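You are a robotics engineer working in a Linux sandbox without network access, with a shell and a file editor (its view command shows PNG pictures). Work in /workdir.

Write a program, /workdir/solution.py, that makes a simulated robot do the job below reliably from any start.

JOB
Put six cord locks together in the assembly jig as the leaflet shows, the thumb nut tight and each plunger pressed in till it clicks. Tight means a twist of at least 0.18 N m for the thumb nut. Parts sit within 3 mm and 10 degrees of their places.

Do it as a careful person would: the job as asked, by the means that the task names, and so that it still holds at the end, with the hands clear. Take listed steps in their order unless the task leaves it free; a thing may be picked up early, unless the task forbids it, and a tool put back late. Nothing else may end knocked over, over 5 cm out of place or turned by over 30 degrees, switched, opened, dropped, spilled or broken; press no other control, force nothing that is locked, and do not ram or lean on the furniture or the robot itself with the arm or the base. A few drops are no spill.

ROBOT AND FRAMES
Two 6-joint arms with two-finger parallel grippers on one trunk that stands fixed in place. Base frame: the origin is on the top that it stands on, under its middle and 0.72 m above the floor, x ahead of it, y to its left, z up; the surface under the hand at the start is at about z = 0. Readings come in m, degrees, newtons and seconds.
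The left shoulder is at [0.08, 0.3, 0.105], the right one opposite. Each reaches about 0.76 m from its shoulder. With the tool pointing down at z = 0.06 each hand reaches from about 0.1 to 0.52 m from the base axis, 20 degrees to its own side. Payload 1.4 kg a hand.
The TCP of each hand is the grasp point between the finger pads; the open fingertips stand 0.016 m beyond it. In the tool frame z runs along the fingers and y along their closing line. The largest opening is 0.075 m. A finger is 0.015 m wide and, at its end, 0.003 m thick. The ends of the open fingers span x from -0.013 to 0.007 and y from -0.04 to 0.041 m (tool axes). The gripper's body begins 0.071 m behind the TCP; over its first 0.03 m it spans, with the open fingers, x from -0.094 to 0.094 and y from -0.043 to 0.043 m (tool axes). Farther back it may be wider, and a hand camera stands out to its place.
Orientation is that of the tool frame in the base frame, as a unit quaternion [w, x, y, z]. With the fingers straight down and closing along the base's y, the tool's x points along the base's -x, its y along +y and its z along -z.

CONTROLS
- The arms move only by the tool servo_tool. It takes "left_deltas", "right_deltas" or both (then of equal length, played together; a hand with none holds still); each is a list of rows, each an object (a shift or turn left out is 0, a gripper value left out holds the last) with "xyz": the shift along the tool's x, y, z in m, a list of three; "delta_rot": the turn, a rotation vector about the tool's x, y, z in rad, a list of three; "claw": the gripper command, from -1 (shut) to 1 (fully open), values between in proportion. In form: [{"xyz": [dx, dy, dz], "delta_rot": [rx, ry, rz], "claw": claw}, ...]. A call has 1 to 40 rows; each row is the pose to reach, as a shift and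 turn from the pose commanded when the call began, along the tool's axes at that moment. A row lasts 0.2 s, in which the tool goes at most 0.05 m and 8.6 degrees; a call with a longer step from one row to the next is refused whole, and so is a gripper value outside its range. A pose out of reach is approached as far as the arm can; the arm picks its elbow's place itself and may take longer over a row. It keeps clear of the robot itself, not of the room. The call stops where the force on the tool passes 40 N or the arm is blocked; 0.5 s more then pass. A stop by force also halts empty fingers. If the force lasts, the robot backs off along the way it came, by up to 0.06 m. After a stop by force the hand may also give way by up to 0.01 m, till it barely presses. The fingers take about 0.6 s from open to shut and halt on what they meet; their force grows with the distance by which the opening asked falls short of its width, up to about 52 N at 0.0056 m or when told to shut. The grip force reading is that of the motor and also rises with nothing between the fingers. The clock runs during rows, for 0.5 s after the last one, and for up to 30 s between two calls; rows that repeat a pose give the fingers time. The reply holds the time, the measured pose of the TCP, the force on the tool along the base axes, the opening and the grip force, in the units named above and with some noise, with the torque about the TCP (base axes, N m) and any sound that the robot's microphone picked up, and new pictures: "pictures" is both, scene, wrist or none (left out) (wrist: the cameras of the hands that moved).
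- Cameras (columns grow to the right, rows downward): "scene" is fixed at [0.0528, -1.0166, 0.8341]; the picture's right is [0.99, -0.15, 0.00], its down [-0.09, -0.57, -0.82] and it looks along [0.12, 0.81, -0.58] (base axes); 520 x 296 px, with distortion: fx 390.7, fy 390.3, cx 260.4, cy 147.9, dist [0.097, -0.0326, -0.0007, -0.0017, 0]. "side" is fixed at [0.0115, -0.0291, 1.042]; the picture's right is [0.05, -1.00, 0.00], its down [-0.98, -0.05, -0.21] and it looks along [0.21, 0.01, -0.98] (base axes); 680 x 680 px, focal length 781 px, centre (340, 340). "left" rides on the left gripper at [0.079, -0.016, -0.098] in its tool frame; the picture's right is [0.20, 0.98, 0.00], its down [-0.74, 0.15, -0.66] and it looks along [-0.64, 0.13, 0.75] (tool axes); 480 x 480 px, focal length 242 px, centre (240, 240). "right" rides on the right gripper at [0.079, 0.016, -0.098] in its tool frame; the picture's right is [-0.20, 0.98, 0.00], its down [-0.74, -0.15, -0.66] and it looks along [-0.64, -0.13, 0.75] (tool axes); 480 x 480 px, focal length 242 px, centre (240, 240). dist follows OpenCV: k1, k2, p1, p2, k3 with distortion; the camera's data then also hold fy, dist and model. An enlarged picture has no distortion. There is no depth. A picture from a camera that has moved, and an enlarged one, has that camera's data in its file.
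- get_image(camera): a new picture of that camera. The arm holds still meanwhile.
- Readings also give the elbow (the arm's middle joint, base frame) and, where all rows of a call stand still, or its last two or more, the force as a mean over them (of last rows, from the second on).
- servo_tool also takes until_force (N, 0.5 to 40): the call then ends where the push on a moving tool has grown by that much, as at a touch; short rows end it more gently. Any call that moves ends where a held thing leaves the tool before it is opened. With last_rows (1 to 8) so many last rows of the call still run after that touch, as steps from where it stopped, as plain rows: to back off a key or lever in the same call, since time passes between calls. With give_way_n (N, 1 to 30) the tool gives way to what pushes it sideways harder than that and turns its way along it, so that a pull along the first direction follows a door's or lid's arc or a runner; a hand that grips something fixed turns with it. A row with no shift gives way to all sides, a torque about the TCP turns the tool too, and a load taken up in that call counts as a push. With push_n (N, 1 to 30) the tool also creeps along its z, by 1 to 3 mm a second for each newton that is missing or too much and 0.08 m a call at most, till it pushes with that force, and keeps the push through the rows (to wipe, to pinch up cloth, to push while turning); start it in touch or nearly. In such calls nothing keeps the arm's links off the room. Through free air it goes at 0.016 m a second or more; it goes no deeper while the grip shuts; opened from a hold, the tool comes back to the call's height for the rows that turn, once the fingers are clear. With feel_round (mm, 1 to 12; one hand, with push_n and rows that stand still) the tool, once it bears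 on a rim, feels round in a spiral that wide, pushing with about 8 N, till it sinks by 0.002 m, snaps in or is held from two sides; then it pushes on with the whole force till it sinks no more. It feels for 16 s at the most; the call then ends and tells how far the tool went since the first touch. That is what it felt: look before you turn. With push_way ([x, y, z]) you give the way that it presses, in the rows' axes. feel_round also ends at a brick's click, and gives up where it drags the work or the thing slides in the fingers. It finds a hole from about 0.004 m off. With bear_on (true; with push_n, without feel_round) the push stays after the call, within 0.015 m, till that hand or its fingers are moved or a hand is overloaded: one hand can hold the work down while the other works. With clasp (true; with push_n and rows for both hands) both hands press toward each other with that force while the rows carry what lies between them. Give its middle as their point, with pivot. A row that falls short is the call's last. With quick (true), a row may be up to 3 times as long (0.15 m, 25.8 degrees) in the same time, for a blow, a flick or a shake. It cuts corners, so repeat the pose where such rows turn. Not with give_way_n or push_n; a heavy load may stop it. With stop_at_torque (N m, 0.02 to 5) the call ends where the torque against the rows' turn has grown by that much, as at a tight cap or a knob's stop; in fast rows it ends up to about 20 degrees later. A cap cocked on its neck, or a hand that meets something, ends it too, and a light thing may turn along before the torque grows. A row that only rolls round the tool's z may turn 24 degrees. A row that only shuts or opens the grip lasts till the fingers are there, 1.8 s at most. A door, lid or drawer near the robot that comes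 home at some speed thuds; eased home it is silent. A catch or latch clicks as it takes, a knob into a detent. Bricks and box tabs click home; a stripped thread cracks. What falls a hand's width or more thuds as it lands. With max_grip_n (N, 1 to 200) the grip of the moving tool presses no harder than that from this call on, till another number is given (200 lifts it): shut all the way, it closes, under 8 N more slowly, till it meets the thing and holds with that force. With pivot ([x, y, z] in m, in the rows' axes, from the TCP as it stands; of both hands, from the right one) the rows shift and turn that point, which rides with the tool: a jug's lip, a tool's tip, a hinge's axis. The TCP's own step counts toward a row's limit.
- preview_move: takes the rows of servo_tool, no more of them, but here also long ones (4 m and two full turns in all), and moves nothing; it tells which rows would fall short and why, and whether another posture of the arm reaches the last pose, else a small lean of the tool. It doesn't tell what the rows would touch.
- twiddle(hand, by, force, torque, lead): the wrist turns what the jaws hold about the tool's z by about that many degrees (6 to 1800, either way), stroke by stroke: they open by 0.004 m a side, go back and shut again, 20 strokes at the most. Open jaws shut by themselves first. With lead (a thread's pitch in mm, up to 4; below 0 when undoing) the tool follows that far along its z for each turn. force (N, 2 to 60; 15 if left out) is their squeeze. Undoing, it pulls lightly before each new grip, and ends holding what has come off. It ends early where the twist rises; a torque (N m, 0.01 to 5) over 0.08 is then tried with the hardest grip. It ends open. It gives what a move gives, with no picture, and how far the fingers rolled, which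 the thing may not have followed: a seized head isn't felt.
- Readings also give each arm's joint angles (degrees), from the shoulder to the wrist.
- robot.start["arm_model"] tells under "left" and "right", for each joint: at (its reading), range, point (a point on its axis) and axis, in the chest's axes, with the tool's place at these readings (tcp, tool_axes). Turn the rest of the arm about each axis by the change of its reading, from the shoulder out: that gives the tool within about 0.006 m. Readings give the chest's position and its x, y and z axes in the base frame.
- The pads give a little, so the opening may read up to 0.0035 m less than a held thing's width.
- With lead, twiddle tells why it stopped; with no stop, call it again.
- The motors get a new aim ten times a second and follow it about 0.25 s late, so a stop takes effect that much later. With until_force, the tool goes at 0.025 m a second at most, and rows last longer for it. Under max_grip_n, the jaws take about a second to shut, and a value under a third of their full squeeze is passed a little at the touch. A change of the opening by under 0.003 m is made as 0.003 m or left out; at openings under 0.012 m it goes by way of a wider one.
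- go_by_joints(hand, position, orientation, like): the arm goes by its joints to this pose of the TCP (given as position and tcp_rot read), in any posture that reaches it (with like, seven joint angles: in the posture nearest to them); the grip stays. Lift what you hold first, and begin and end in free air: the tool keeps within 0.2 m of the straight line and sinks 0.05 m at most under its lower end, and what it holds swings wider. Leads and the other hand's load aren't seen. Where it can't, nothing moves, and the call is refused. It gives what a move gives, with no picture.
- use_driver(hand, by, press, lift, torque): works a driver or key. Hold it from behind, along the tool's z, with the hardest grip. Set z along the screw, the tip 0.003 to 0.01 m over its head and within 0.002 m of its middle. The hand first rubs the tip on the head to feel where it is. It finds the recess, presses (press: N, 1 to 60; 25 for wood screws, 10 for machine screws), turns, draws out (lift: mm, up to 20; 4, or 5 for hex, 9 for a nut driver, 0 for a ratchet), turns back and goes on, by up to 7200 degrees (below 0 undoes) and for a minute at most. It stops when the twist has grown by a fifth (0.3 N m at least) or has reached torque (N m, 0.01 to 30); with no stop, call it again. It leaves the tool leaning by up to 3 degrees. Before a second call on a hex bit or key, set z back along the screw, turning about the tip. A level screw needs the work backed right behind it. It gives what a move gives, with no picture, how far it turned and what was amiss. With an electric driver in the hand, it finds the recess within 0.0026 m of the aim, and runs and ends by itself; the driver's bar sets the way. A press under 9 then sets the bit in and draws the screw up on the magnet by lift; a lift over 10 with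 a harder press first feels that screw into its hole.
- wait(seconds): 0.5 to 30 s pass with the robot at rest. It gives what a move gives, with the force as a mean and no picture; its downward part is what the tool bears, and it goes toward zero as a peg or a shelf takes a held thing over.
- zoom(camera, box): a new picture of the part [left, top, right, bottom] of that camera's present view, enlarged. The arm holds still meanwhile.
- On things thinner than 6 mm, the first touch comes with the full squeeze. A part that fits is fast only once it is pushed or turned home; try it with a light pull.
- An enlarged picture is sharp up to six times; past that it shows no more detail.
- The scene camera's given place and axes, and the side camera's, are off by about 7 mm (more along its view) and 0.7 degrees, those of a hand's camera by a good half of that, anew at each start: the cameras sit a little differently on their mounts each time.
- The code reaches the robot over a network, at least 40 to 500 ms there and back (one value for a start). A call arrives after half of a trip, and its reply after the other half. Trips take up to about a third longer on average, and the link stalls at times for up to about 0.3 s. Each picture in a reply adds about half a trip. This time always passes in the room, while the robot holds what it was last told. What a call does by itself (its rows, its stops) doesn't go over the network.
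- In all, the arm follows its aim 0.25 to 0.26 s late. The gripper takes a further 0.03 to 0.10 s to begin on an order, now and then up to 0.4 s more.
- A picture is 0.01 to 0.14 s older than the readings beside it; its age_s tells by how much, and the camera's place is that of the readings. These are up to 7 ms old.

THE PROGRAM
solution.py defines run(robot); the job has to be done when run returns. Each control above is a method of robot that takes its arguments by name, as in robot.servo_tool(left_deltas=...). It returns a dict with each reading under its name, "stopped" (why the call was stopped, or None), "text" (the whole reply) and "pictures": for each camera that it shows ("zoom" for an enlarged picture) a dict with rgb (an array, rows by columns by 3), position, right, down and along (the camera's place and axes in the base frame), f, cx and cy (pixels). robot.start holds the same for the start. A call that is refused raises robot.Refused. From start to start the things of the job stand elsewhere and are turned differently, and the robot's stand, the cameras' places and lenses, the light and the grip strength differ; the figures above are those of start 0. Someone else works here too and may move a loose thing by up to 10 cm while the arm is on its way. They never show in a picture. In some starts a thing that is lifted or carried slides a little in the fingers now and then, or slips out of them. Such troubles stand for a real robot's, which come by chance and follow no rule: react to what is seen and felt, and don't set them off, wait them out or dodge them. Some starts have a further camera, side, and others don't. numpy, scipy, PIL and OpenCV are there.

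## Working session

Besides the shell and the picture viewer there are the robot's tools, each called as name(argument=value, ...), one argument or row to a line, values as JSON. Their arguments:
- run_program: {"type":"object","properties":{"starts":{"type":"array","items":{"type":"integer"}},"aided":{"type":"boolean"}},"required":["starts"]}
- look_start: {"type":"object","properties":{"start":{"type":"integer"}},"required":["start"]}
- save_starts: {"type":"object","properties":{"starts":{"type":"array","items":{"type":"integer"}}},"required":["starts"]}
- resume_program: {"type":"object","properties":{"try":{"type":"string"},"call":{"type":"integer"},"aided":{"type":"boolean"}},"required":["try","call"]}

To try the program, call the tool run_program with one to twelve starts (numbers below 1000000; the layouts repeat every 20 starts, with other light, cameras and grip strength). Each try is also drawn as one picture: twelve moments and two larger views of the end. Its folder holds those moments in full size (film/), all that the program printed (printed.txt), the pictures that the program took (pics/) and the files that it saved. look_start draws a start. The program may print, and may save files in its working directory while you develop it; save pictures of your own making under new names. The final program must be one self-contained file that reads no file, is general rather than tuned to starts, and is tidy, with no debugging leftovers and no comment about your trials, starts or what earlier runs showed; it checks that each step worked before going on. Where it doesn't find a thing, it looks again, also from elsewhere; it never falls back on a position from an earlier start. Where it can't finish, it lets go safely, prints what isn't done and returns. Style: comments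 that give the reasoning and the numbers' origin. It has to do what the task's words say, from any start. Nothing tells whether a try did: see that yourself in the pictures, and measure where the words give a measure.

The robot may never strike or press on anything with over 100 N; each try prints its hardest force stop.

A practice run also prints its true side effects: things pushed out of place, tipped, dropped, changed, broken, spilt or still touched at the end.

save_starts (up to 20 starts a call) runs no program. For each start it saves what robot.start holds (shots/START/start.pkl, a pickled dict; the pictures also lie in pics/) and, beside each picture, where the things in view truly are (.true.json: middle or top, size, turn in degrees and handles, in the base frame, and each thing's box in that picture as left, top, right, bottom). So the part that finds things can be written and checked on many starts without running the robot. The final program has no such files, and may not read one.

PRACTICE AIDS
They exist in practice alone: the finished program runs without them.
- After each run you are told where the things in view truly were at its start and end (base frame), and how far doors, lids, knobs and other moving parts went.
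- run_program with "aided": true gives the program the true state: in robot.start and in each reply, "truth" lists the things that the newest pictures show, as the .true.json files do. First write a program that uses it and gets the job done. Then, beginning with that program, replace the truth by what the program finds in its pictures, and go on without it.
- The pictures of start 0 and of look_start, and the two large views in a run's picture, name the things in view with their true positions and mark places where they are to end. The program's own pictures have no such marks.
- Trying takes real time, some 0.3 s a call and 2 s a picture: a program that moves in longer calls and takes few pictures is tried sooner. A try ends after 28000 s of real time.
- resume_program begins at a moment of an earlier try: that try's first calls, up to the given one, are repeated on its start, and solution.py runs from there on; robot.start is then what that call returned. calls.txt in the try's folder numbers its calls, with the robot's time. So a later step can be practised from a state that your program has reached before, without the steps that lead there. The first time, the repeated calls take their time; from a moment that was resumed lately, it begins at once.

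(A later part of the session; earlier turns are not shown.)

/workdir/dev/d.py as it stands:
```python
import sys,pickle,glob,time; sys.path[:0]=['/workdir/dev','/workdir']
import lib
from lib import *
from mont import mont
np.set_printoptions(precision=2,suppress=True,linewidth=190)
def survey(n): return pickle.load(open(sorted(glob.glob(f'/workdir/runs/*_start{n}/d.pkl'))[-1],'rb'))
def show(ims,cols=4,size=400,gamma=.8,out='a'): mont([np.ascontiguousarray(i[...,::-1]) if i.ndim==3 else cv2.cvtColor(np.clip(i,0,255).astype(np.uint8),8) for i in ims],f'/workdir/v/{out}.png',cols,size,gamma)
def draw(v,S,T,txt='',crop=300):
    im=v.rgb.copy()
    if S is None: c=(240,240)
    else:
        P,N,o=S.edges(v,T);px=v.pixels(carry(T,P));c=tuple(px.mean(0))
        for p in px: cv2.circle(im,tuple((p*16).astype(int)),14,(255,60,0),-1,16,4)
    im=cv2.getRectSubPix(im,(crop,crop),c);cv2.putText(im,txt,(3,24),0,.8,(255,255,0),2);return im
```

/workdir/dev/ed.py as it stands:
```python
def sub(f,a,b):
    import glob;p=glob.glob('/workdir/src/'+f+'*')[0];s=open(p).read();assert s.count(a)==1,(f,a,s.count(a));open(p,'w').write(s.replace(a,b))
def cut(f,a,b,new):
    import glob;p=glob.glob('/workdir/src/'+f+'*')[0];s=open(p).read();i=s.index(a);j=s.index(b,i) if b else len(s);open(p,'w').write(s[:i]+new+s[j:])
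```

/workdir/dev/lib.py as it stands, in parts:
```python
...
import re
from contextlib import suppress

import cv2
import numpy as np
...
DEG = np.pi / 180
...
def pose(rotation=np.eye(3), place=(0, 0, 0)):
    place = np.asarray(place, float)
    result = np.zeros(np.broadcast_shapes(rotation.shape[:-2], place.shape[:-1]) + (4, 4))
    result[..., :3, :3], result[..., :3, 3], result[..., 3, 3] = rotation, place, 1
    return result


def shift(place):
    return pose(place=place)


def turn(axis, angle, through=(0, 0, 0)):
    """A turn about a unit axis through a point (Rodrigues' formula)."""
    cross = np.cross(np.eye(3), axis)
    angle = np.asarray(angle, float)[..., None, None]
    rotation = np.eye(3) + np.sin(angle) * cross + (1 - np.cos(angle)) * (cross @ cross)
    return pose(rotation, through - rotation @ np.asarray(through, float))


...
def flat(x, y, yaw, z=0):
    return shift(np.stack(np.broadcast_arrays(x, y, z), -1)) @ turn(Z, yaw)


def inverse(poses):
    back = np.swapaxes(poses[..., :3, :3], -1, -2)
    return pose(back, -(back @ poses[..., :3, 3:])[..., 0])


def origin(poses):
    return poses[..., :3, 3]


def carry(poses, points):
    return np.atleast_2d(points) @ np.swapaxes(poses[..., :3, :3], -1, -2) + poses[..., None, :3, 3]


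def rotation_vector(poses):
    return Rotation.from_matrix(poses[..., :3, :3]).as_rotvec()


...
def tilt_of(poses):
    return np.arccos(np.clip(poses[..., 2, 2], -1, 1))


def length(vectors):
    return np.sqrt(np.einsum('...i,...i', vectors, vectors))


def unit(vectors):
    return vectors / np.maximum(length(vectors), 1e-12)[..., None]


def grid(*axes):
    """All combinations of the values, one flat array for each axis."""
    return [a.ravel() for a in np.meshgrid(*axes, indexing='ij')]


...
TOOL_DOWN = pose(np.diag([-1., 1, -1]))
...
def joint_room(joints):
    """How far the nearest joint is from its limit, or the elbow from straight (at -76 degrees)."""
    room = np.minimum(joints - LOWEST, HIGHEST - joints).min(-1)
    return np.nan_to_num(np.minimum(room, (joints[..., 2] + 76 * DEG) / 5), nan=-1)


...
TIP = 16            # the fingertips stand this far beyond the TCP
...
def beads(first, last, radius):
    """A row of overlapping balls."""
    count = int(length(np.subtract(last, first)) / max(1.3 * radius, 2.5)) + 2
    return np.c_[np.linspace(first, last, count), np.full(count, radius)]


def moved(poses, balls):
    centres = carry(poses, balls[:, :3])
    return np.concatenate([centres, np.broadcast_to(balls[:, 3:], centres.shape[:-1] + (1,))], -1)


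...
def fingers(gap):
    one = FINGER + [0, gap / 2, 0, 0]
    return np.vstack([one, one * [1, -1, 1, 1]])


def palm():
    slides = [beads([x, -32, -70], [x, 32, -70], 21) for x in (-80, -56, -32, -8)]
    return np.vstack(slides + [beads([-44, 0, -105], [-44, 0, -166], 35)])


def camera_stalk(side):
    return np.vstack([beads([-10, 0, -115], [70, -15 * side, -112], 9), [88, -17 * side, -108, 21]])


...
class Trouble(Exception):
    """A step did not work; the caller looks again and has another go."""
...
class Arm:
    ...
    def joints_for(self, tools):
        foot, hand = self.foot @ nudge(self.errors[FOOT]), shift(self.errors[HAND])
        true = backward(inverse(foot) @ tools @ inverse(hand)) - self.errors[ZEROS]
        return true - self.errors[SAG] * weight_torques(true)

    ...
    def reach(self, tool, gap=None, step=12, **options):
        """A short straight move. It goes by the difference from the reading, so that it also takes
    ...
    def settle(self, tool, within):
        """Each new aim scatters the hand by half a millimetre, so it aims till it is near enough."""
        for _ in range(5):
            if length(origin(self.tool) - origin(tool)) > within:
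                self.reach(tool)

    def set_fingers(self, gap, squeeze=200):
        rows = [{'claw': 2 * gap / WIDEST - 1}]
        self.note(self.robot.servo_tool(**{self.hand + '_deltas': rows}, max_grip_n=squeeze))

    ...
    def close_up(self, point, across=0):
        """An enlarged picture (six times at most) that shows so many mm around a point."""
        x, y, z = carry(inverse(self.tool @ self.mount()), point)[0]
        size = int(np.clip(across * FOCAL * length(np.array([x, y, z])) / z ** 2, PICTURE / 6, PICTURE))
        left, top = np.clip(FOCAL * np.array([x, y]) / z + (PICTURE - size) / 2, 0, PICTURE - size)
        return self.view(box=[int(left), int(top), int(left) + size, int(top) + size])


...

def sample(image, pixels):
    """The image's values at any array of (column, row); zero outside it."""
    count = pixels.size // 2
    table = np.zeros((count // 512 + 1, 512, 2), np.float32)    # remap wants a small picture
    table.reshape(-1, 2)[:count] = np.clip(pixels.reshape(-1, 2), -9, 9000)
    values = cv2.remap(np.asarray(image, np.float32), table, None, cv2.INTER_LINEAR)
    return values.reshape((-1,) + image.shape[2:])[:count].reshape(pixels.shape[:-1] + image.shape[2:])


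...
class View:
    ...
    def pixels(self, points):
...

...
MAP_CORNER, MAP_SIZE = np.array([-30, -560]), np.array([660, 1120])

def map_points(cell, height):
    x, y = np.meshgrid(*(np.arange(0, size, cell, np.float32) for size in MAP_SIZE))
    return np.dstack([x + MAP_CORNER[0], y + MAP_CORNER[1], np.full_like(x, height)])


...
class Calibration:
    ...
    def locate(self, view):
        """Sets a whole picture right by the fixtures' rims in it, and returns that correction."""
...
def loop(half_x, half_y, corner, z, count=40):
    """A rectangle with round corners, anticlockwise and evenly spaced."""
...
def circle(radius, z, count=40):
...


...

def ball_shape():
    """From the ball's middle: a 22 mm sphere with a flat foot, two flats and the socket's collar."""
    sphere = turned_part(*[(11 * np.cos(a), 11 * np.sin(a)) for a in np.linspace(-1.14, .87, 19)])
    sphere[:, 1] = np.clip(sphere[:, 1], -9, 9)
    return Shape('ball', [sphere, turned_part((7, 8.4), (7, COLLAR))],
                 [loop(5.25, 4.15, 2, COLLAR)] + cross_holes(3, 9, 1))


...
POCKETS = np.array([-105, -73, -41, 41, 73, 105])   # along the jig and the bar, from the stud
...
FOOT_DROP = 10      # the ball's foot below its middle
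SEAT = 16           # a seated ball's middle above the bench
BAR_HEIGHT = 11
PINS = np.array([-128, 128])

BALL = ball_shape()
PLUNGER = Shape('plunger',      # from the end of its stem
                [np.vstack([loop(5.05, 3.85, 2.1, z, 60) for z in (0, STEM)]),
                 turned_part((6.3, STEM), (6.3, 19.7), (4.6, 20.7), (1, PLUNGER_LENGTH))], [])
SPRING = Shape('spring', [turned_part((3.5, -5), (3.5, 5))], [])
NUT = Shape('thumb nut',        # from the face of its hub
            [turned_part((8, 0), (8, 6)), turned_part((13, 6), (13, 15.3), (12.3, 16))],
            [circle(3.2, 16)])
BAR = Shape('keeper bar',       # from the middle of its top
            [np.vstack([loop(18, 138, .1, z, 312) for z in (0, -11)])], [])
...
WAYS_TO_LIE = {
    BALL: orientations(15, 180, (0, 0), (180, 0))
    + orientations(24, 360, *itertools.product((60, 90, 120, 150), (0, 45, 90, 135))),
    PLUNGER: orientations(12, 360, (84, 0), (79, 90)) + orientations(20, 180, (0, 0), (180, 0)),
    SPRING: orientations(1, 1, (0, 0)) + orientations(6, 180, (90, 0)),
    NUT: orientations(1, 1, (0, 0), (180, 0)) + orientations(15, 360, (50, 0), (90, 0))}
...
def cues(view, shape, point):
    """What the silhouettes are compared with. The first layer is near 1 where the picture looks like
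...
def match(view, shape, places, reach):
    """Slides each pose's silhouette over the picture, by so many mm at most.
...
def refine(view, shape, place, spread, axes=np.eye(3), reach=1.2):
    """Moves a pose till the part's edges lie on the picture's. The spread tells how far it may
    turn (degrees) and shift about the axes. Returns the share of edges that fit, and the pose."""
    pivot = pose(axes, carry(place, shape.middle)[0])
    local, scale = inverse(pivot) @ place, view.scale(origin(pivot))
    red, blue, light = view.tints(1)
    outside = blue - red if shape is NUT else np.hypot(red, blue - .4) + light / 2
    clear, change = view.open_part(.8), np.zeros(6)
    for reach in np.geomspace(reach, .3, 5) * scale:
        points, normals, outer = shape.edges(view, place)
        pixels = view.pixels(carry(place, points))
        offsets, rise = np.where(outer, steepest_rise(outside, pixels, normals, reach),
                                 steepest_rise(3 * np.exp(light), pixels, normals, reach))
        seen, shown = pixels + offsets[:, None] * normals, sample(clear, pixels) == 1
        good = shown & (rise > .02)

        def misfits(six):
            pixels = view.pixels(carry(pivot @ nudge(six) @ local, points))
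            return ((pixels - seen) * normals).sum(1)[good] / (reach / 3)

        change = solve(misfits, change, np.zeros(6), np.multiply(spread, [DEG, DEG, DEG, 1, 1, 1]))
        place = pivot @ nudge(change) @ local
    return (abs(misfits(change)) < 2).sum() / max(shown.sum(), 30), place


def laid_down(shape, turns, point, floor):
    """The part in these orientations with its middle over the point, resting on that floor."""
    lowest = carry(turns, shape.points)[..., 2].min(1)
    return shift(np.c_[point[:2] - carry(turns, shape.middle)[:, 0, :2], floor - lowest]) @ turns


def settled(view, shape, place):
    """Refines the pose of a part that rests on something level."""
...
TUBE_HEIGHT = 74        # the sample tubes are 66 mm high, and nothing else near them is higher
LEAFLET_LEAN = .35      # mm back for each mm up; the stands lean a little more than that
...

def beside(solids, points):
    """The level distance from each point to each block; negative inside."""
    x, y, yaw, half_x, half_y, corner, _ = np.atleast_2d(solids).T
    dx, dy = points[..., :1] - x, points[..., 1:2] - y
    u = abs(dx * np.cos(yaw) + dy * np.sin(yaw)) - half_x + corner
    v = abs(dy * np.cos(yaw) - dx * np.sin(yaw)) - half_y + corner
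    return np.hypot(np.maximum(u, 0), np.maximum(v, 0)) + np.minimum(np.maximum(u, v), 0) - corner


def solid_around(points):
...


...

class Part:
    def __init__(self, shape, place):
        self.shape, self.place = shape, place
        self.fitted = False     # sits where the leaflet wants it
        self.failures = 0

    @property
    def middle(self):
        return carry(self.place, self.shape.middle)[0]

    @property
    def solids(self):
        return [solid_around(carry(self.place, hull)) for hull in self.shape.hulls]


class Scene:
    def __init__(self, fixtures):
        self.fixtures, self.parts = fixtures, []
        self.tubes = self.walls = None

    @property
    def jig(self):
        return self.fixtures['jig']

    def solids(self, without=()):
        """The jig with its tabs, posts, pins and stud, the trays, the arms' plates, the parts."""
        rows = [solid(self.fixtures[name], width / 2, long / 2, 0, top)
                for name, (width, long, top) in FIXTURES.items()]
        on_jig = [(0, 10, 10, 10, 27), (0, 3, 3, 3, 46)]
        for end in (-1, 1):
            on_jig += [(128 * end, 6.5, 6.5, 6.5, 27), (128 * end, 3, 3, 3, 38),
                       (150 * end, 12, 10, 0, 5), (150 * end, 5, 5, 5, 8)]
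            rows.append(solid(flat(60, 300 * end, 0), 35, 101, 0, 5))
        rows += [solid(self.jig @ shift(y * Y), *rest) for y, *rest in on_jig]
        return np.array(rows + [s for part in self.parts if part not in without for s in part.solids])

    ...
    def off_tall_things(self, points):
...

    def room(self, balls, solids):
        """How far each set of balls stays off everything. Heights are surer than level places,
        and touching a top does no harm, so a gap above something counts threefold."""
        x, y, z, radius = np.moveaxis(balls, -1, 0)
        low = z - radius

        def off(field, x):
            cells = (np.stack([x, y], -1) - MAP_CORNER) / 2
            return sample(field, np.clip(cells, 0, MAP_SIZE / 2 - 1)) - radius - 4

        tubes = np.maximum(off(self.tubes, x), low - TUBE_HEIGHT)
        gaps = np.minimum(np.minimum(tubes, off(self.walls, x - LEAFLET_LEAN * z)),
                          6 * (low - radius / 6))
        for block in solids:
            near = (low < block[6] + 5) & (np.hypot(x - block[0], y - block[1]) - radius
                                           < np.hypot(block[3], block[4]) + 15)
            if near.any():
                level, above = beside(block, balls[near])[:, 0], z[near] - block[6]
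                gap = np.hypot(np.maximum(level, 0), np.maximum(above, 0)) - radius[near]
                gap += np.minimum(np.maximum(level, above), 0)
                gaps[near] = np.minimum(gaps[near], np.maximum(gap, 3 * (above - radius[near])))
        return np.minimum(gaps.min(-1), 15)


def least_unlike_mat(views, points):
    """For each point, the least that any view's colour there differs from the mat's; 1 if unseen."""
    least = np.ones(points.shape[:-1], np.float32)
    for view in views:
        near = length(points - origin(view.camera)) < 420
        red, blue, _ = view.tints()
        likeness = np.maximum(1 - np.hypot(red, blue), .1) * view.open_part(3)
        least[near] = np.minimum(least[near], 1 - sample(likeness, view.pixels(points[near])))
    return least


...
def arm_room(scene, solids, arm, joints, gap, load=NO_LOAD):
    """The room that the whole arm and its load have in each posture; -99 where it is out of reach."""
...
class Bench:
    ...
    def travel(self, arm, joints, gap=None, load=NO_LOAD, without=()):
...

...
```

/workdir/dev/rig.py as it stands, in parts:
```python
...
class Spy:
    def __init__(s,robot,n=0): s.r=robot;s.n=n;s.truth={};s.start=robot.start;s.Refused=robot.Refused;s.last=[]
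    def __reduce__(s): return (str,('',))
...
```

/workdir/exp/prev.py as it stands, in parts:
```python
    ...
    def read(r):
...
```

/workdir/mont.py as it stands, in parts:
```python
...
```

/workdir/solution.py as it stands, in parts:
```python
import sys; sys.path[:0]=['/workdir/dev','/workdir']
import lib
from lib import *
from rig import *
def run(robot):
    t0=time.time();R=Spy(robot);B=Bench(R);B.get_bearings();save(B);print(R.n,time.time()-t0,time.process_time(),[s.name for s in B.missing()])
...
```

View /workdir/v/a.png

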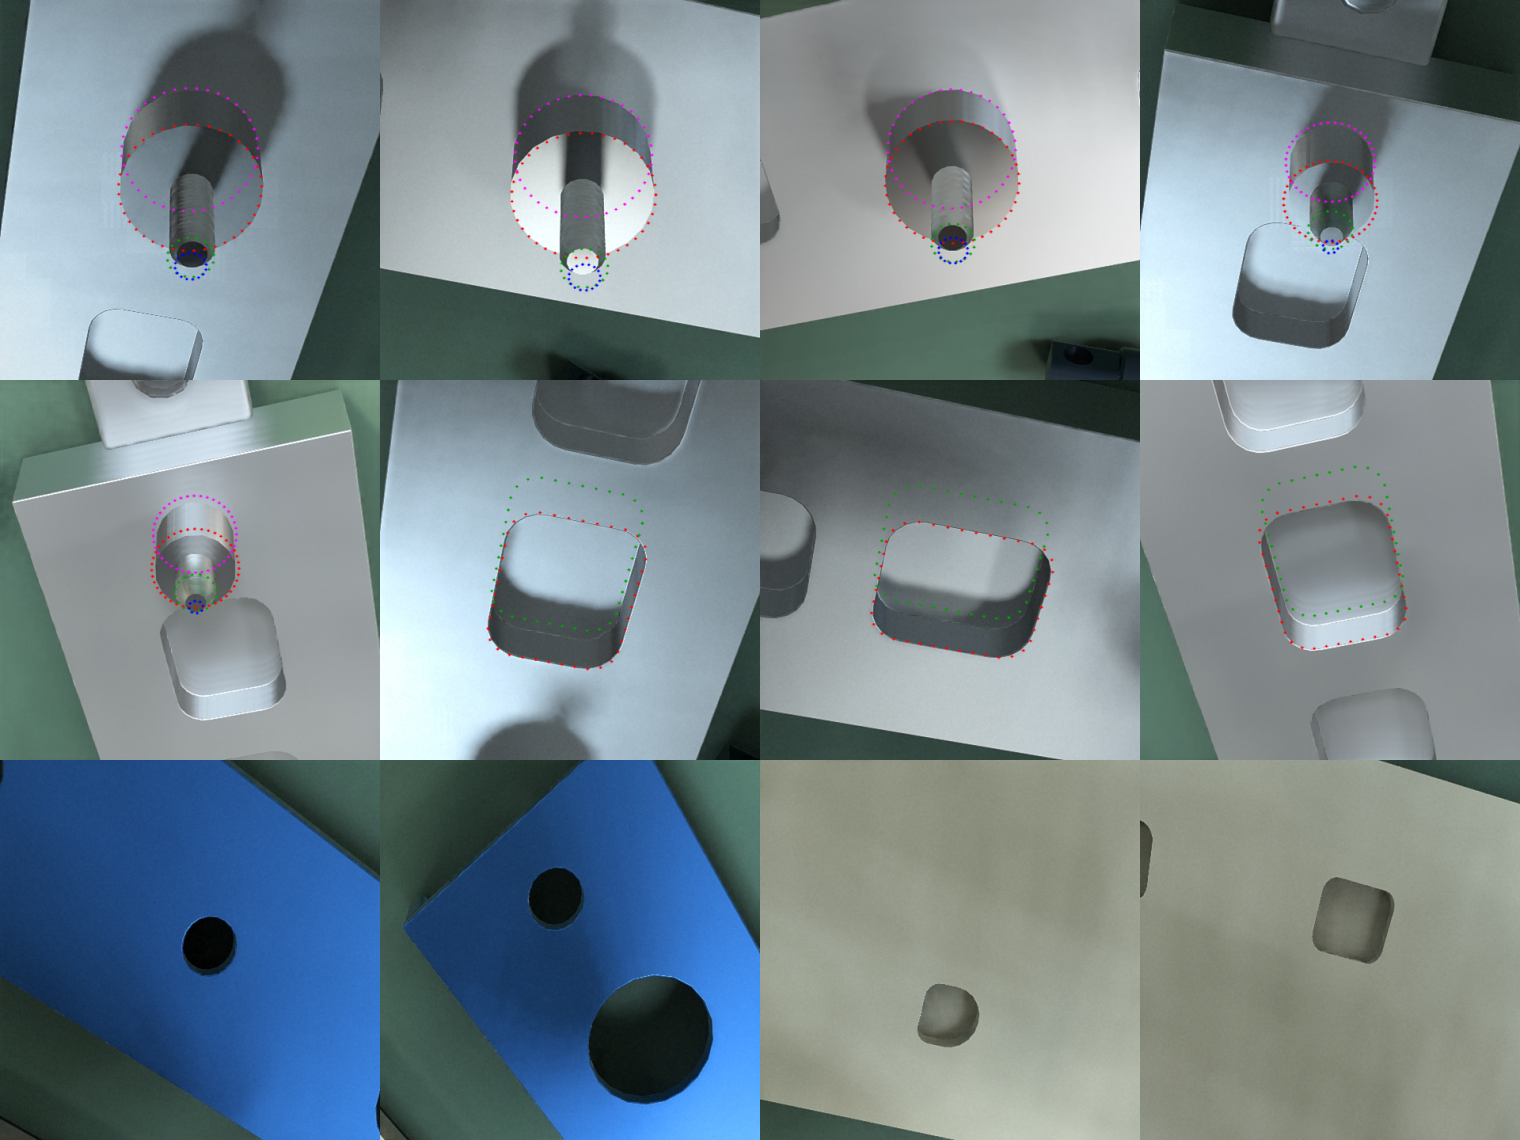

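```bash
cd /workdir && cat >> src/j_plan.py <<'E'


HOVER = 22          # a hand comes straight down, and leaves straight up, by this much
LEAST_SPARE = 5     # open fingers stand at least this much wider than the part
REGRASP = 6         # what setting a part down on the way costs, in the units of hand_cost


class Grips:
    """Every way to pinch a part: the tool's pose in the part's frame, the width, how poor it is."""

    def __init__(self, shape, rests, *pinches):
        self.rests = rests      # how it may be set down on the way, upright first
        tools, costs = [], []
        for frames, pitches, offsets, depth, cost in pinches:
            # The fingers close along a frame's y and reach past its origin by the depth.
            index, pitch, flip, offset = grid(range(len(frames)), pitches, [0, np.pi], offsets)
            tools.append(np.array(frames)[index] @ turn(Y, pitch * DEG) @ turn(Z, flip) @ TOOL_DOWN
                         @ shift(np.outer(-offset, X) + (depth - TIP) * Z))
            costs.append(cost + abs(offset - offsets[0]) / 6)
        self.tools, self.costs = np.vstack(tools), np.concatenate(costs)
        self.widths = np.ptp(self.tools[:, :3, 1] @ shape.points.T, axis=1).round()


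def spun(height, *spins):
    return [flat(0, 0, spin * DEG, height) for spin in spins]


ALL_ROUND, ALL_SPINS = range(0, 360, 3), range(0, 180, 15)
UPRIGHT, END_TO_END = np.eye(4), turn(X, 90 * DEG)
GRIPS = {
    BALL: Grips(BALL, [UPRIGHT, *turn(X, [90 * DEG, -90 * DEG])],
                (spun(0, 0), ALL_ROUND, [0, -3, 3], 1.5, 0),    # by its flats
                (spun(0, 45, 68, 90, 112, 135), ALL_ROUND, [0, -3, 3], 3.5, 2),
                ([END_TO_END], range(0, 360, 15), [0], 4, 2)),
    PLUNGER: Grips(PLUNGER, [UPRIGHT, *turn(Y, [84 * DEG, -84 * DEG]), *turn(X, [79 * DEG, -79 * DEG])],
                   (spun(16.7, 0, 90), ALL_ROUND, [0, -3.5, 3.5], 3, 0),    # by its head
                   (spun(16.7, 30, 60, 120, 150), [0], [0], 3, 2),
                   ([shift(10.6 * Z) @ END_TO_END], range(0, 360, 15), [0], 3, 4)),
    SPRING: Grips(SPRING, [UPRIGHT, *turn(Y, [90 * DEG, -90 * DEG])],
                  (spun(3.2, *ALL_SPINS), range(-30, 31, 6), [2, -2], 1.8, 0),
                  (spun(3, 0) + spun(0, 0), ALL_ROUND, [0, -4.5, 4.5], 1.6, 1),
                  ([END_TO_END], range(0, 360, 15), [0], 2, 4)),
    NUT: Grips(NUT, [UPRIGHT, *turn(Y, [90 * DEG, -90 * DEG])],
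               (spun(11, *ALL_SPINS), range(-24, 25, 6), [0], 4, 0),
               (spun(11, 0, 90), ALL_ROUND, [0], 4, 1)),
    BAR: Grips(BAR, [UPRIGHT], *[([shift([0, y, -4])], range(-24, 25, 6), [0], 3.5, abs(y) / 8)
                                 for y in range(-45, 46, 15)])}

# One pick and one release. 'last' tells that the release is the part's place in the jig.
Move = namedtuple('Move', 'cost arm grip width release last')


def headroom(tools):
    """How far the hand could sink before the fingertips are 1.2 mm, or its body 5 mm, off the bench."""
    balls = np.vstack([fingers(20), palm(), camera_stalk(1), camera_stalk(-1)])
    return (tools[:, 2, :3] @ balls[:, :3].T - 7 / 6 * balls[:, 3]).min(1) + tools[:, 2, 3] - 1


def hand_cost(scene, solids, arm, tools, widths):
    """How awkward it is to pick or release in these poses; infinite where it can't be done."""
    costs = np.full(len(tools), np.inf)
    down = np.flatnonzero(tools[:, 2, 2] < -.5)
    down = down[headroom(tools[down]) > -.5]
    for width in np.unique(widths[down]):
        some = down[widths[down] == width]
        joints = arm.joints_for(tools[some])
        slack = np.minimum(joint_room(joints), joint_room(arm.joints_for(shift(HOVER * Z) @ tools[some])))
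        some, joints, slack = (values[slack > 3 * DEG] for values in (some, joints, slack))
        room = np.minimum(arm_room(scene, solids, arm, joints, width + LEAST_SPARE),
                          scene.room(moved(tools[some], fingers(width)), solids) + 1)
        costs[some] = np.where(room > .5, 12 / np.maximum(room, .5) + 10 * DEG / slack, np.inf)
    return costs


def gentle_releases(shape, rest, grips):
    """How to set a part down at the origin with each grip: its pose when let go, and the cost.
    Where the hand would meet the bench, the part is left leaning a little, or a little above it."""
    leans = np.array([0, -5, 5, -10, 10, -15, 15])
    places, costs = [], []
    for lean in leans:
        turns = pose((rest @ grips @ turn(Y, lean * DEG) @ inverse(grips))[:, :3, :3])
        place = laid_down(shape, turns, np.zeros(3), .3)
        drop = np.maximum(.5 - headroom(place @ grips), 0)
        places.append(shift(np.outer(drop, Z)) @ place)
        costs.append((lean / 7) ** 2 + (drop / 1.5) ** 2 + 100 * abs((rest @ grips)[:, 2, 1]) ** 2)
    best = np.argmin(costs, 0), np.arange(len(grips))
    return np.array(places)[best], np.array(costs)[best]


class Transfer:
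    """Plans how one part gets to its place, if need be by way of free spots on the bench."""

    def __init__(self, scene, arms, part, goals, luck):
        self.scene, self.arms, self.part, self.luck = scene, arms, part, luck
        self.solids, self.grips = scene.solids([part]), GRIPS[part.shape]
        self.spots = scene.free_spots(self.solids, [origin(arm.foot) for arm in arms])
        self.endings = {arm: self.best_endings(arm, goals) for arm in arms}

    def cost(self, arm, places, chosen):
        tools = places @ self.grips.tools[chosen]
        costs = hand_cost(self.scene, self.solids, arm, tools, self.grips.widths[chosen])
        # After failures the choice is shaken up, so that the same thing isn't tried for ever.
        return costs + 1 + tools[:, 2, 2] + self.part.failures * self.luck.random(len(costs))

    def best_endings(self, arm, goals):
        """For each grip, the best of the goals (pairs of pose and cost) and what it costs."""
        slant = np.arccos(np.clip(-self.grips.tools[:, 2, 2], -1, 1)) / DEG
        chosen = np.flatnonzero(slant < (1 if self.part.shape is NUT else 25))
        costs = np.full((len(goals), len(slant)), np.inf)
        for row, (goal, cost) in zip(costs, goals):
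            # Closing across the jig, the camera looks along it and sees both its long rims.
            askew = abs((goal @ self.grips.tools[chosen])[:, :3, 1] @ self.scene.jig[:3, 1])
            row[chosen] = cost + self.cost(arm, goal, chosen) + slant[chosen] / 6 + 3 * askew
        return np.array([goal for goal, _ in goals])[costs.argmin(0)], costs.min(0)

    def direct_moves(self, place):
        grips = self.grips
        for arm, (goals, endings) in self.endings.items():
            chosen = np.flatnonzero(np.isfinite(endings))
            costs = self.cost(arm, place, chosen) + grips.costs[chosen] + endings[chosen]
            if np.isfinite(costs).any():
                k = chosen[costs.argmin()]
                yield Move(costs.min(), arm, grips.tools[k], grips.widths[k], goals[k], True)

    def staging_moves(self, place, rests):
        """Moves that set the part down elsewhere, each with the pose it will come to rest in."""
        grips, shape = self.grips, self.part.shape
        spot, yaw = grid(range(len(self.spots)), np.arange(0, 360, 30) * DEG)
        stages = flat(*self.spots[spot, :2].T, yaw)
        for arm in self.arms:
            picks = self.cost(arm, place, slice(None)) + grips.costs
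            chosen = np.flatnonzero(np.isfinite(picks))
            for rest in rests if len(chosen) else ():
                releases, costs = gentle_releases(shape, rest, grips.tools[chosen])
                costs += picks[chosen]
                for k in [k for k in np.argsort(costs)[:4] if costs[k] < 30]:
                    totals = (costs[k] + self.cost(arm, stages @ releases[k], np.full(len(stages), chosen[k]))
                              + length(origin(stages) - origin(place)) / 400)
                    for n in np.flatnonzero(np.isfinite(totals)):
                        yield (Move(totals[n] + REGRASP, arm, grips.tools[chosen[k]], grips.widths[chosen[k]],
                                    stages[n] @ releases[k], False),
                               stages[n] @ laid_down(shape, rest[None], np.zeros(3), 0)[0])

    def first_moves(self, place, stops):
        """Moves that begin a way with so many stops, each with the cost of the whole way."""
        if stops == 0:
            return list(self.direct_moves(place))
        options = self.staging_moves(place, self.grips.rests[:1] if stops == 1 else self.grips.rests)
        moves, tried = [], []
        for move, resting in sorted(options, key=lambda option: option[0].cost):
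            if not any(np.allclose(resting, other, atol=.6) for other in tried):
                tried.append(resting)
                if onward := [later.cost for later in self.first_moves(resting, stops - 1)]:
                    moves.append(move._replace(cost=move.cost + min(onward)))
            if len(moves) == 4 or len(tried) == 40 // stops:
                break
        return moves

    def plan(self):
        moves = []
        for stops in range(3):
            moves += self.first_moves(self.part.place, stops)
            if any(move.cost < 16 * (stops + 1) for move in moves):
                break
        if not moves:
            raise Trouble(f'no hand can get at the {self.part.shape.name}')
        return min(moves, key=lambda move: move.cost)
E
cat > src/l_hands.py <<'E'
# ---------------------------------------------------------------------------------------------
# Picking up, carrying, lining up, letting go
# ---------------------------------------------------------------------------------------------

SQUEEZE = {BALL: 20, BAR: 30, NUT: 20, SPRING: 10, PLUNGER: 25}     # N


def raised(poses, height):
    return shift(height * Z) @ poses


def bounding_balls(shape):
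    if shape is BAR:
        return np.vstack([beads([x, -133, -5.5], [x, 133, -5.5], 6.5) for x in (-12.5, 0, 12.5)])
    return np.r_[shape.middle, length(shape.points - shape.middle).max()][None]


class Carry:
    """One hand taking one part from where it lies to where a move lets it go."""

    def __init__(self, bench, part, move):
        self.bench, self.part, self.move = bench, part, move
        self.scene, self.arm, self.shape = bench.scene, move.arm, part.shape
        self.held = None        # the part's pose in the tool's frame
        self.offset = np.eye(4)     # what the jig's rims show the hand's reading to be off by

    def opening(self, tool):
        """A gap that shares the room fairly between the part and its neighbours."""
        solids = self.scene.solids([self.part])
        spares = np.arange(3, 13)
        rooms = [self.scene.room(moved(tool, fingers(self.move.width + s)), solids) for s in spares]
        return self.move.width + spares[np.argmax(np.minimum(rooms, spares / 2) + spares / 50)]

    def picture(self, place):
        if self.shape is BAR:
            return self.arm.view()
        return self.arm.close_up(carry(place, self.shape.middle)[0], 42)

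    def track(self):
        """Finds the part again below the open hand."""
        view, place = self.picture(self.part.place), self.part.place
        score, place = (1, place) if self.shape is BAR else match(view, self.shape, [place], 7)[0]
        share, place = settled(view, self.shape, place)
        note('track', score, share, origin(place) - origin(self.part.place), view=(view, self.shape, place))
        if score < .5 or share < .3:
            raise Trouble(f"the {self.shape.name} isn't where it was")
        self.part.place = place

    def pick(self):
        arm, part, grip = self.arm, self.part, self.move.grip
        self.bench.travel(arm, arm.joints_for(raised(part.place @ grip, HOVER)), self.opening(part.place @ grip))
        for _ in range(5):      # backlash swallows part of a small move, so it looks after each
            self.track()
            if length((origin(part.place @ grip) - origin(arm.tool))[:2]) < .8:
                break
            arm.reach(raised(part.place @ grip, HOVER - 4))
        arm.reach(raised(part.place @ grip, 2.5), step=8)
        arm.settle(part.place @ grip, .7)
        note('down', origin(arm.tool) - origin(part.place @ grip))
        held = inverse(arm.tool) @ part.place
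        arm.set_fingers(0, SQUEEZE[self.shape])
        self.held = shift(Y * (inverse(grip) - held)[1, 3]) @ held      # the fingers centre it
        self.check_hold()
        arm.reach(raised(arm.tool, HOVER))
        self.see_hold()

    def check_hold(self):
        if not -4 < self.arm.gap - self.move.width < 2.5:
            raise Trouble(f"the fingers don't have the {self.shape.name}")

    def see_hold(self):
        """Measures how the part sits in the fingers."""
        self.check_hold()
        view = self.picture(self.arm.tool @ self.held)
        place = view.tool @ self.held
        if self.shape is SPRING:
            leans = turn(view.tool[:3, 1], np.array([0, -8, 8, -16, 16, -26, 26]) * DEG, origin(place))
            share, place = match(view, SPRING, leans @ place, 4)[0]
        else:
            across = unit(view.tool[:3, 1] * [1, 1, 0])
            share, place = refine(view, self.shape, place, [1, 3, .01 if self.shape is NUT else 3, 3, 1, .01],
                                  np.c_[np.cross(across, Z), across, Z], 2)
        change = inverse(view.tool) @ place @ inverse(self.held)
        note('hold', self.arm.gap, share, carry(inverse(view.tool) @ place - self.held, self.shape.middle)[0], rotation_vector(change) / DEG, view=(view, self.shape, place))
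        if share < .3:
            raise Trouble(f'the {self.shape.name} has slid in the fingers')
        self.held = inverse(view.tool) @ place

    def go_over(self, place):
        load = moved(self.held, bounding_balls(self.shape))
        self.bench.travel(self.arm, self.arm.joints_for(place @ inverse(self.held)), None, load, [self.part])
        self.check_hold()

    @property
    def place(self):
        return self.offset @ self.arm.tool @ self.held

    def tool_for(self, place):
        return inverse(self.offset) @ place @ inverse(self.held)

    def line_up(self, place, within):
        """Brings the held part to a pose over the jig, going by the jig's rims in the picture."""
        for _ in range(8):
            self.offset = self.bench.calibration.locate(self.arm.view())
            off = origin(self.place) - origin(place)
            note('line', off, rotation_vector(self.place @ inverse(place)) / DEG)
            if length(off[:2]) < within and abs(off[2]) < 1.5:
                break
            self.arm.reach(self.tool_for(place))

    def let_go(self):
        self.part.place = self.place
        self.arm.set_fingers(self.opening(self.arm.tool))
        self.held = None
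        self.arm.reach(raised(self.arm.tool, HOVER))

    def set_down(self):
        tool = self.move.release @ self.move.grip
        self.go_over(raised(tool @ self.held, HOVER))
        self.see_hold()
        tool = raised(tool, max(.3 - carry(tool @ self.held, self.shape.points)[:, 2].min(), 0))
        self.arm.reach(raised(tool, 2.5), step=8)
        self.arm.settle(tool, .7)
        self.let_go()
E
python3 - <<'E'
import sys;sys.path.insert(0,'dev')
from ed import *
sub('a_','from contextlib','from collections import namedtuple\nfrom contextlib')
sub('g_','SEAT = 16 ','SEAT = 17 ')
sub('g_','BAR_HEIGHT = 11\n','BAR_HEIGHT = 11\nPOST_TOP, BAR_TOP, PIN_TIP, STUD_TIP = 27, 30, 35.2, 43.6   # above the bench\n')
sub('i_','[(0, 10, 10, 10, 27), (0, 3, 3, 3, 46)]','[(0, 10, 10, 10, POST_TOP), (0, 3, 3, 3, STUD_TIP)]')
sub('i_','6.5, 27), (128 * end, 3, 3, 3, 38)','6.5, POST_TOP), (128 * end, 3, 3, 3, PIN_TIP)')
cut('g_','BAR = Shape',None,'''BAR = Plate('keeper bar',       # from the middle of its top
            [np.vstack([loop(18, 138, .1, z, 312) for z in (0, -BAR_HEIGHT)])],
            [circle(8.5, 0, 24) + y * Y for y in POCKETS] + [circle(3.3, 0, 12) + y * Y for y in (0, *PINS)])
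''')
sub('g_','def ball_shape','''class Plate(Shape):
    def edges(self, view, place):
        """Only the rims of its top that hide their own wall are clean edges."""
        rims = [self.points[self.points[:, 2] == 0]] + [mouth[::-1] for mouth in self.mouths]
        tangents = np.vstack([np.roll(rim, -1, 0) - np.roll(rim, 1, 0) for rim in rims])
        points = np.vstack(rims)
        world = carry(place, points)
        normals = view.normals(world, tangents @ place[:3, :3].T)
        clean = ((view.pixels(world - 3 * place[:3, 2]) - view.pixels(world)) * normals).sum(1) < .1
        return points[clean], normals[clean], np.ones(clean.sum(), bool)


def ball_shape''')
sub('h_','''    outside = blue - red if shape is NUT else np.hypot(red, blue - .4) + light / 2
''','''    outside = np.hypot(red, blue - .4) + light / 2      # rises from navy to all that lies around
    if shape is NUT:
        outside = blue - red
    elif shape is BAR:
        outside = (view.rgb[..., 0].astype(np.float32) - view.rgb[..., 2]) / 200
''')
sub('h_','np.geomspace(reach, .3, 5) * scale','np.geomspace(max(reach * scale, 8), max(.3 * scale, 2), 5)')
sub('h_','''    lowest = carry(turns, shape.points)[..., 2].min(1)''','''    lowest = (turns[:, 2, :3] @ shape.points.T).min(1)''')
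cut('i_','class Part','class Scene','''class Part:
    def __init__(self, shape, place):
        self.shape, self.place = shape, place
        self.fitted = False     # sits where the leaflet wants it
        self.failures = 0

    @property
    def place(self):
        return self._place

    @place.setter
    def place(self, place):
        self._place, self.middle = place, carry(place, self.shape.middle)[0]
        self.solids = [solid_around(carry(place, hull)) for hull in self.shape.hulls]


''')
sub('i_','''    def room(self''','''    def free_spots(self, solids, feet):
        """A dozen well separated places with the most bare bench around them, in easy reach."""
        points = map_points(10, 0).reshape(-1, 3)
        out = np.min([length(points - foot) for foot in feet], 0)
        points = points[(out > 170) & (out < 420) & (points[:, 0] > 110) & (abs(points[:, 1]) < 420)]
        free = np.min([beside(solids, points).min(1), self.off_tall_things(points) - 30,
                       length(points) - 100], 0)
        spots = []
        while len(spots) < 12 and free.max() > 18:
            spots.append(points[free.argmax()])
            free[length(points - spots[-1]) < 85] = 0
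        return np.array(spots)

    def room(self''')
sub('f_','def map_points','@cache\ndef map_points')
sub('a_','from contextlib import suppress\n','from contextlib import suppress\nfrom functools import cache\n')
E
cat > build.py <<'E'
"""build.py [experiment.py]: src/*.py -> dev/lib.py and solution.py; '-' builds the lib only. note(...) lines are dev only."""
import glob,sys,re
text='\n\n'.join(open(f).read().rstrip('\n')+'\n' for f in sorted(glob.glob('/workdir/src/*.py')))
open('/workdir/dev/lib.py','w').write(text+'\nfrom rig import note\n')
if sys.argv[1:]==[]: open('/workdir/solution.py','w').write(re.sub(r'(?m)^ *note\(.*\n','',text))
elif sys.argv[1]!='-':
    open('/workdir/solution.py','w').write("import sys; sys.path[:0]=['/workdir/dev','/workdir']\nimport lib\nfrom lib import *\nARGS=%r\n"%sys.argv[2:]+open(sys.argv[1]).read())
E
cat >> dev/rig.py <<'E'
SPY=[None]
def note(*a,view=None):
    import cv2,lib
    n=SPY[0].n if SPY[0] else 0
    s=' '.join('%.2f'%x if isinstance(x,(float,np.floating)) else str(x) for x in a)
    open('log.txt','a').write(f'{n} {s}\n')
    if view:
        v,S,T=view;os.makedirs('v',exist_ok=True);im=v.rgb.copy()
        if S is not None:
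            for p in v.pixels(lib.carry(T,S.edges(v,T)[0])): cv2.circle(im,tuple((np.clip(p,-99,999)*16).astype(int)),12,(255,60,0),-1,16,4)
        cv2.putText(im,f'{n} {s[:24]}',(3,24),0,.8,(255,255,0),2);cv2.imwrite('v/%04d_%s.jpg'%(n,a[0]),im[...,::-1])
        arm,v.arm=v.arm,None;pickle.dump((v,S and S.name,T),open('v/%04d_%s.pkl'%(n,a[0]),'wb'));v.arm=arm
E
sed -i 's/s.last=\[\]$/s.last=[];SPY[0]=s/' dev/rig.py
python3 build.py -; cat > dev/t8.py <<'E'
from d import *
import cProfile
B=pickle.load(open('/workdir/runs/016_start120/ck/255.pkl','rb'));S=B.scene
for p in S.parts: p.shape={s.name:s for s in GRIPS}[p.shape.name];p.place=p.__dict__['place']
def goals(sh):
    if sh is BALL: return [(S.jig@flat(0,y,a*DEG,SEAT+h),c) for y in POCKETS for a in (90,270) for h,c in ((1.5,0),(4,2))]
    if sh is BAR: return [(S.jig@flat(0,0,a*DEG,BAR_TOP),0) for a in (0,180)]
    if sh is NUT: return [(S.jig@flat(0,0,a*DEG,BAR_TOP+5),0) for a in range(0,360,15)]
    if sh is SPRING: return [(S.jig@flat(0,y,a*DEG,29.5),0) for y in POCKETS[2:4] for a in range(0,360,15)]
    return [(S.jig@flat(0,y,a*DEG,22),0) for y in POCKETS for a in (90,270)]
def main():
  for p in S.parts:
    t=time.time()
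    try: m=Transfer(S,B.arms,p,goals(p.shape),np.random.default_rng(0)).plan()
    except Trouble as e: print(e);continue
    T=p.place@m.grip;U=m.release@m.grip
    print(p.shape.name,p.middle.round(),'%.1f'%m.cost,m.arm.hand,m.width,m.last,'pitch %d -> %d'%(np.arcsin(T[2,0])/DEG,np.arcsin(U[2,0])/DEG),origin(m.release).round(1),'tilt %d'%(tilt_of(m.release)/DEG),'%.1fs'%(time.time()-t))
cProfile.run('main()','/tmp/p');import pstats;pstats.Stats('/tmp/p').sort_stats('tottime').print_stats(6)
E
cd dev; python3 t8.py | grep -v '^$'
```

```text
keeper bar [386. 100.   6.] 8.8 left 276.0 True pitch -6 -> -6 [216.6 -25.7  30. ] tilt 0 0.2s
thumb nut [ 239. -208.    8.] 3.0 right 26.0 True pitch 0 -> 0 [216.6 -25.7  35. ] tilt 0 0.5s
spring [ 252. -162.    5.] 4.4 right 7.0 True pitch 0 -> 0 [216.7 -66.7  29.5] tilt 0 7.9s
ball [ 392. -175.   10.] 5.1 right 18.0 True pitch 0 -> 0 [ 216.7 -130.7   21. ] tilt 0 4.5s
plunger [ 418. -231.    6.] 23.7 right 13.0 False pitch -26 -> -27 [ 405.3 -129.1    5.3] tilt 84 2.4s
spring [ 465. -261.    5.] 12.3 right 7.0 True pitch 24 -> 24 [216.7 -66.7  29.5] tilt 0 7.9s
plunger [415. -66.   6.] 13.6 right 13.0 False pitch -42 -> 36 [ 119.1 -140.     0.7] tilt 5 1.0s
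ball [333. -28.  10.] 7.2 right 18.0 True pitch 0 -> 0 [ 216.7 -130.7   21. ] tilt 0 4.5s
plunger [259. -21.   6.] 15.5 right 13.0 False pitch 24 -> -50 [140.   -1.8   1.2] tilt 9 1.1s
plunger [159. -42.   6.] 13.2 right 13.0 False pitch -42 -> 36 [ 119.1 -140.     0.7] tilt 5 1.1s
plunger [ 70. -87.   6.] 14.9 right 13.0 False pitch 23 -> -50 [140.   -1.8   1.2] tilt 9 1.2s
spring [151.  42.   5.] 2.7 left 7.0 True pitch 0 -> 0 [216.6  15.3  29.5] tilt 0 7.8s
ball [188. 136.  10.] 43.4 left 22.0 False pitch -45 -> 36 [240.2 240.1  12.3] tilt 105 7.3s
ball [202. 184.  10.] 4.9 left 18.0 True pitch 0 -> 0 [216.6  79.3  21. ] tilt 0 4.5s
plunger [146. 221.   6.] 22.4 left 13.0 False pitch 14 -> 14 [240.  229.5   5.3] tilt 84 2.3s
ball [231. 312.  10.] 4.9 left 18.0 True pitch 0 -> 0 [216.6  79.3  21. ] tilt 0 4.4s
spring [440.  21.   5.] 3.8 left 7.0 True pitch 0 -> 0 [216.6  15.3  29.5] tilt 0 7.8s
spring [327. 104.  10.] 3.7 left 7.0 True pitch 0 -> 0 [216.6  15.3  29.5] tilt 0 7.8s
spring [ 170. -200.    5.] 2.6 right 7.0 True pitch 0 -> 0 [216.7 -66.7  29.5] tilt 0 7.6s
Sun Jan  3 09:14:39 2027    /tmp/p
         13813779 function calls (13784010 primitive calls) in 81.704 seconds
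   Ordered by: internal time
   List reduced from 261 to 6 due to restriction <6>
   ncalls  tottime  percall  cumtime  percall filename:lineno(function)
     3256   49.917    0.015   56.783    0.017 /workdir/dev/lib.py:1051(room)
     6364    4.380    0.001    6.895    0.001 /workdir/dev/lib.py:166(separation)
    86858    2.830    0.000    3.095    0.000 /workdir/dev/lib.py:63(carry)
    72093    2.468    0.000    6.319    0.000 /workdir/dev/lib.py:37(turn)
    67613    1.982    0.000    1.982    0.000 {built-in method numpy._core._multiarray_umath.c_einsum}
```

```bash
cd /workdir && python3 - <<'E'
import sys;sys.path.insert(0,'dev')
from ed import *
cut('i_','        x, y, z, radius = np.moveaxis','def least_unlike_mat','''        x, y, z, radius = balls.reshape(-1, 4).T.astype(np.float32, order='C')
        low = z - radius

        def off(field, x):
            cells = (np.stack([x, y], -1) - MAP_CORNER) / 2
            return sample(field, cells, cv2.BORDER_REPLICATE) - radius - 4

        tubes = np.maximum(off(self.tubes, x), low - TUBE_HEIGHT)
        gaps = np.minimum(np.minimum(tubes, off(self.walls, x - LEAFLET_LEAN * z)),
                          6 * (low - radius / 6))
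        near = np.flatnonzero(low < solids[:, 6].max() + 5)
        blocks = solids.astype(np.float32)[:, :, None]
        span = np.hypot(blocks[:, 3], blocks[:, 4]) + 15 + radius[near]
        block, ball = np.nonzero((low[near] < blocks[:, 6] + 5) & (abs(x[near] - blocks[:, 0]) < span)
                                 & (abs(y[near] - blocks[:, 1]) < span))
        blocks, ball = blocks[block, :, 0].T, near[ball]
        level, above = level_distance(blocks, x[ball], y[ball]), z[ball] - blocks[6]
        gap = np.hypot(np.maximum(level, 0), np.maximum(above, 0)) + np.minimum(np.maximum(level, above), 0)
        np.minimum.at(gaps, ball, np.maximum(gap - radius[ball], 3 * (above - radius[ball])))
        return np.minimum(gaps.reshape(balls.shape[:-1]).min(-1), 15)


''')
cut('i_','def beside','    u = abs','''def beside(solids, points):
    """The level distance from each point to each block; negative inside."""
    return level_distance(np.atleast_2d(solids).T, points[..., :1], points[..., 1:2])


def level_distance(blocks, x, y):
    middle_x, middle_y, yaw, half_x, half_y, corner, _ = blocks
    dx, dy = x - middle_x, y - middle_y
''')
sub('e_','def sample(image, pixels):','def sample(image, pixels, border=cv2.BORDER_CONSTANT):')
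sub('e_','None, cv2.INTER_LINEAR)','None, cv2.INTER_LINEAR, borderMode=border)')
sub('j_','[shift([0, y, -4])]','[flat(0, y, 90 * DEG, -4)]')
sub('j_','''                (spun(0, 0), ALL_ROUND, [0, -3, 3], 1.5, 0),    # by its flats
''','''                (spun(0, 0), range(-24, 25, 3), [0, -3, 3], 0, 0),      # by its flats
                (spun(0, 0), ALL_ROUND, [0, -3, 3], 3, 0),
''')
cut('j_','        chosen = np.flatnonzero(slant <','        return np.array([goal for','''        costs = np.full((len(goals), len(slant)), np.inf)
        for row, (goal, cost) in zip(costs, goals):
            # Closing across the jig, the camera looks along it and sees both its long rims.
            askew = abs(self.grips.tools[:, :3, 1] @ goal[:3, :3].T @ self.scene.jig[:3, 1])
            chosen = np.flatnonzero((slant < (1 if shape is NUT else 25))
                                    & (askew < (.3 if shape in (NUT, SPRING) else 2)))
            row[chosen] = cost + self.cost(arm, goal, chosen) + (slant / 6 + 3 * askew)[chosen]
''')
sub('j_','''        slant = np.arccos(np.clip(-self.grips.tools[:, 2, 2], -1, 1)) / DEG
''','''        shape, slant = self.part.shape, 180 - tilt_of(self.grips.tools) / DEG
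''')
E
python3 build.py -; cd dev; sed -i 's/for y in POCKETS for/for y in POCKETS[[0,5]] for/' t8.py; python3 t8.py | grep -v '^$' | sed -n '1,5p;13p;21p;25,28p'; python3 - <<'E'
from d import *
B=pickle.load(open('/workdir/runs/016_start120/ck/255.pkl','rb'))
for p in B.scene.parts:
    if abs(p.__dict__['place'][1,3]-136)<3: print(p.__dict__['place'])
B,Zs,T=pickle.load(open('/workdir/runs/015_start120/i.pkl','rb'));ims=[]
for k,at,v in Zs:
    if k==31:
        f=match(v,BALL,laid_down(BALL,np.array(WAYS_TO_LIE[BALL]),at,0),10)
        ims.append((cues(v,BALL,at)*255).astype('u1'))
        for sc,P in f[:5]:
            q,P=settled(v,BALL,P);ims.append(draw(v,BALL,P,'%.2f %.2f %s'%(sc,q,P[2,:3].round(1)),400))
show(ims,6,250)
E
```

```text
keeper bar [386. 100.   6.] 3.6 left 36.0 True pitch 0 -> 0 [216.6 -25.7  30. ] tilt 0 0.1s
thumb nut [ 239. -208.    8.] 3.0 right 26.0 True pitch 0 -> 0 [216.6 -25.7  35. ] tilt 0 0.3s
spring [ 252. -162.    5.] 4.4 right 7.0 True pitch 0 -> 0 [216.7 -66.7  29.5] tilt 0 1.1s
ball [ 392. -175.   10.] 3.6 right 18.0 True pitch 0 -> 0 [ 216.7 -130.7   18.5] tilt 0 1.0s
plunger [ 418. -231.    6.] 23.7 right 13.0 False pitch -26 -> -27 [ 405.3 -129.1    5.3] tilt 84 1.2s
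ball [188. 136.  10.] 41.9 left 22.0 False pitch -45 -> 36 [240.2 240.1  12.3] tilt 105 2.5s
         10020955 function calls (9991616 primitive calls) in 16.462 seconds
     7010    1.697    0.000    1.697    0.000 {method 'nonzero' of 'numpy.ndarray' objects}
     2424    1.615    0.001    4.875    0.002 /workdir/dev/lib.py:1055(room)
     4700    1.256    0.000    1.993    0.000 /workdir/dev/lib.py:166(separation)
    53661    1.136    0.000    3.722    0.000 /workdir/dev/lib.py:37(turn)
[[  0.86  -0.48  -0.18 188.31]
 [ -0.5   -0.87  -0.04 136.12]
 [ -0.14   0.12  -0.98  10.5 ]
 [  0.     0.     0.     1.  ]]
```

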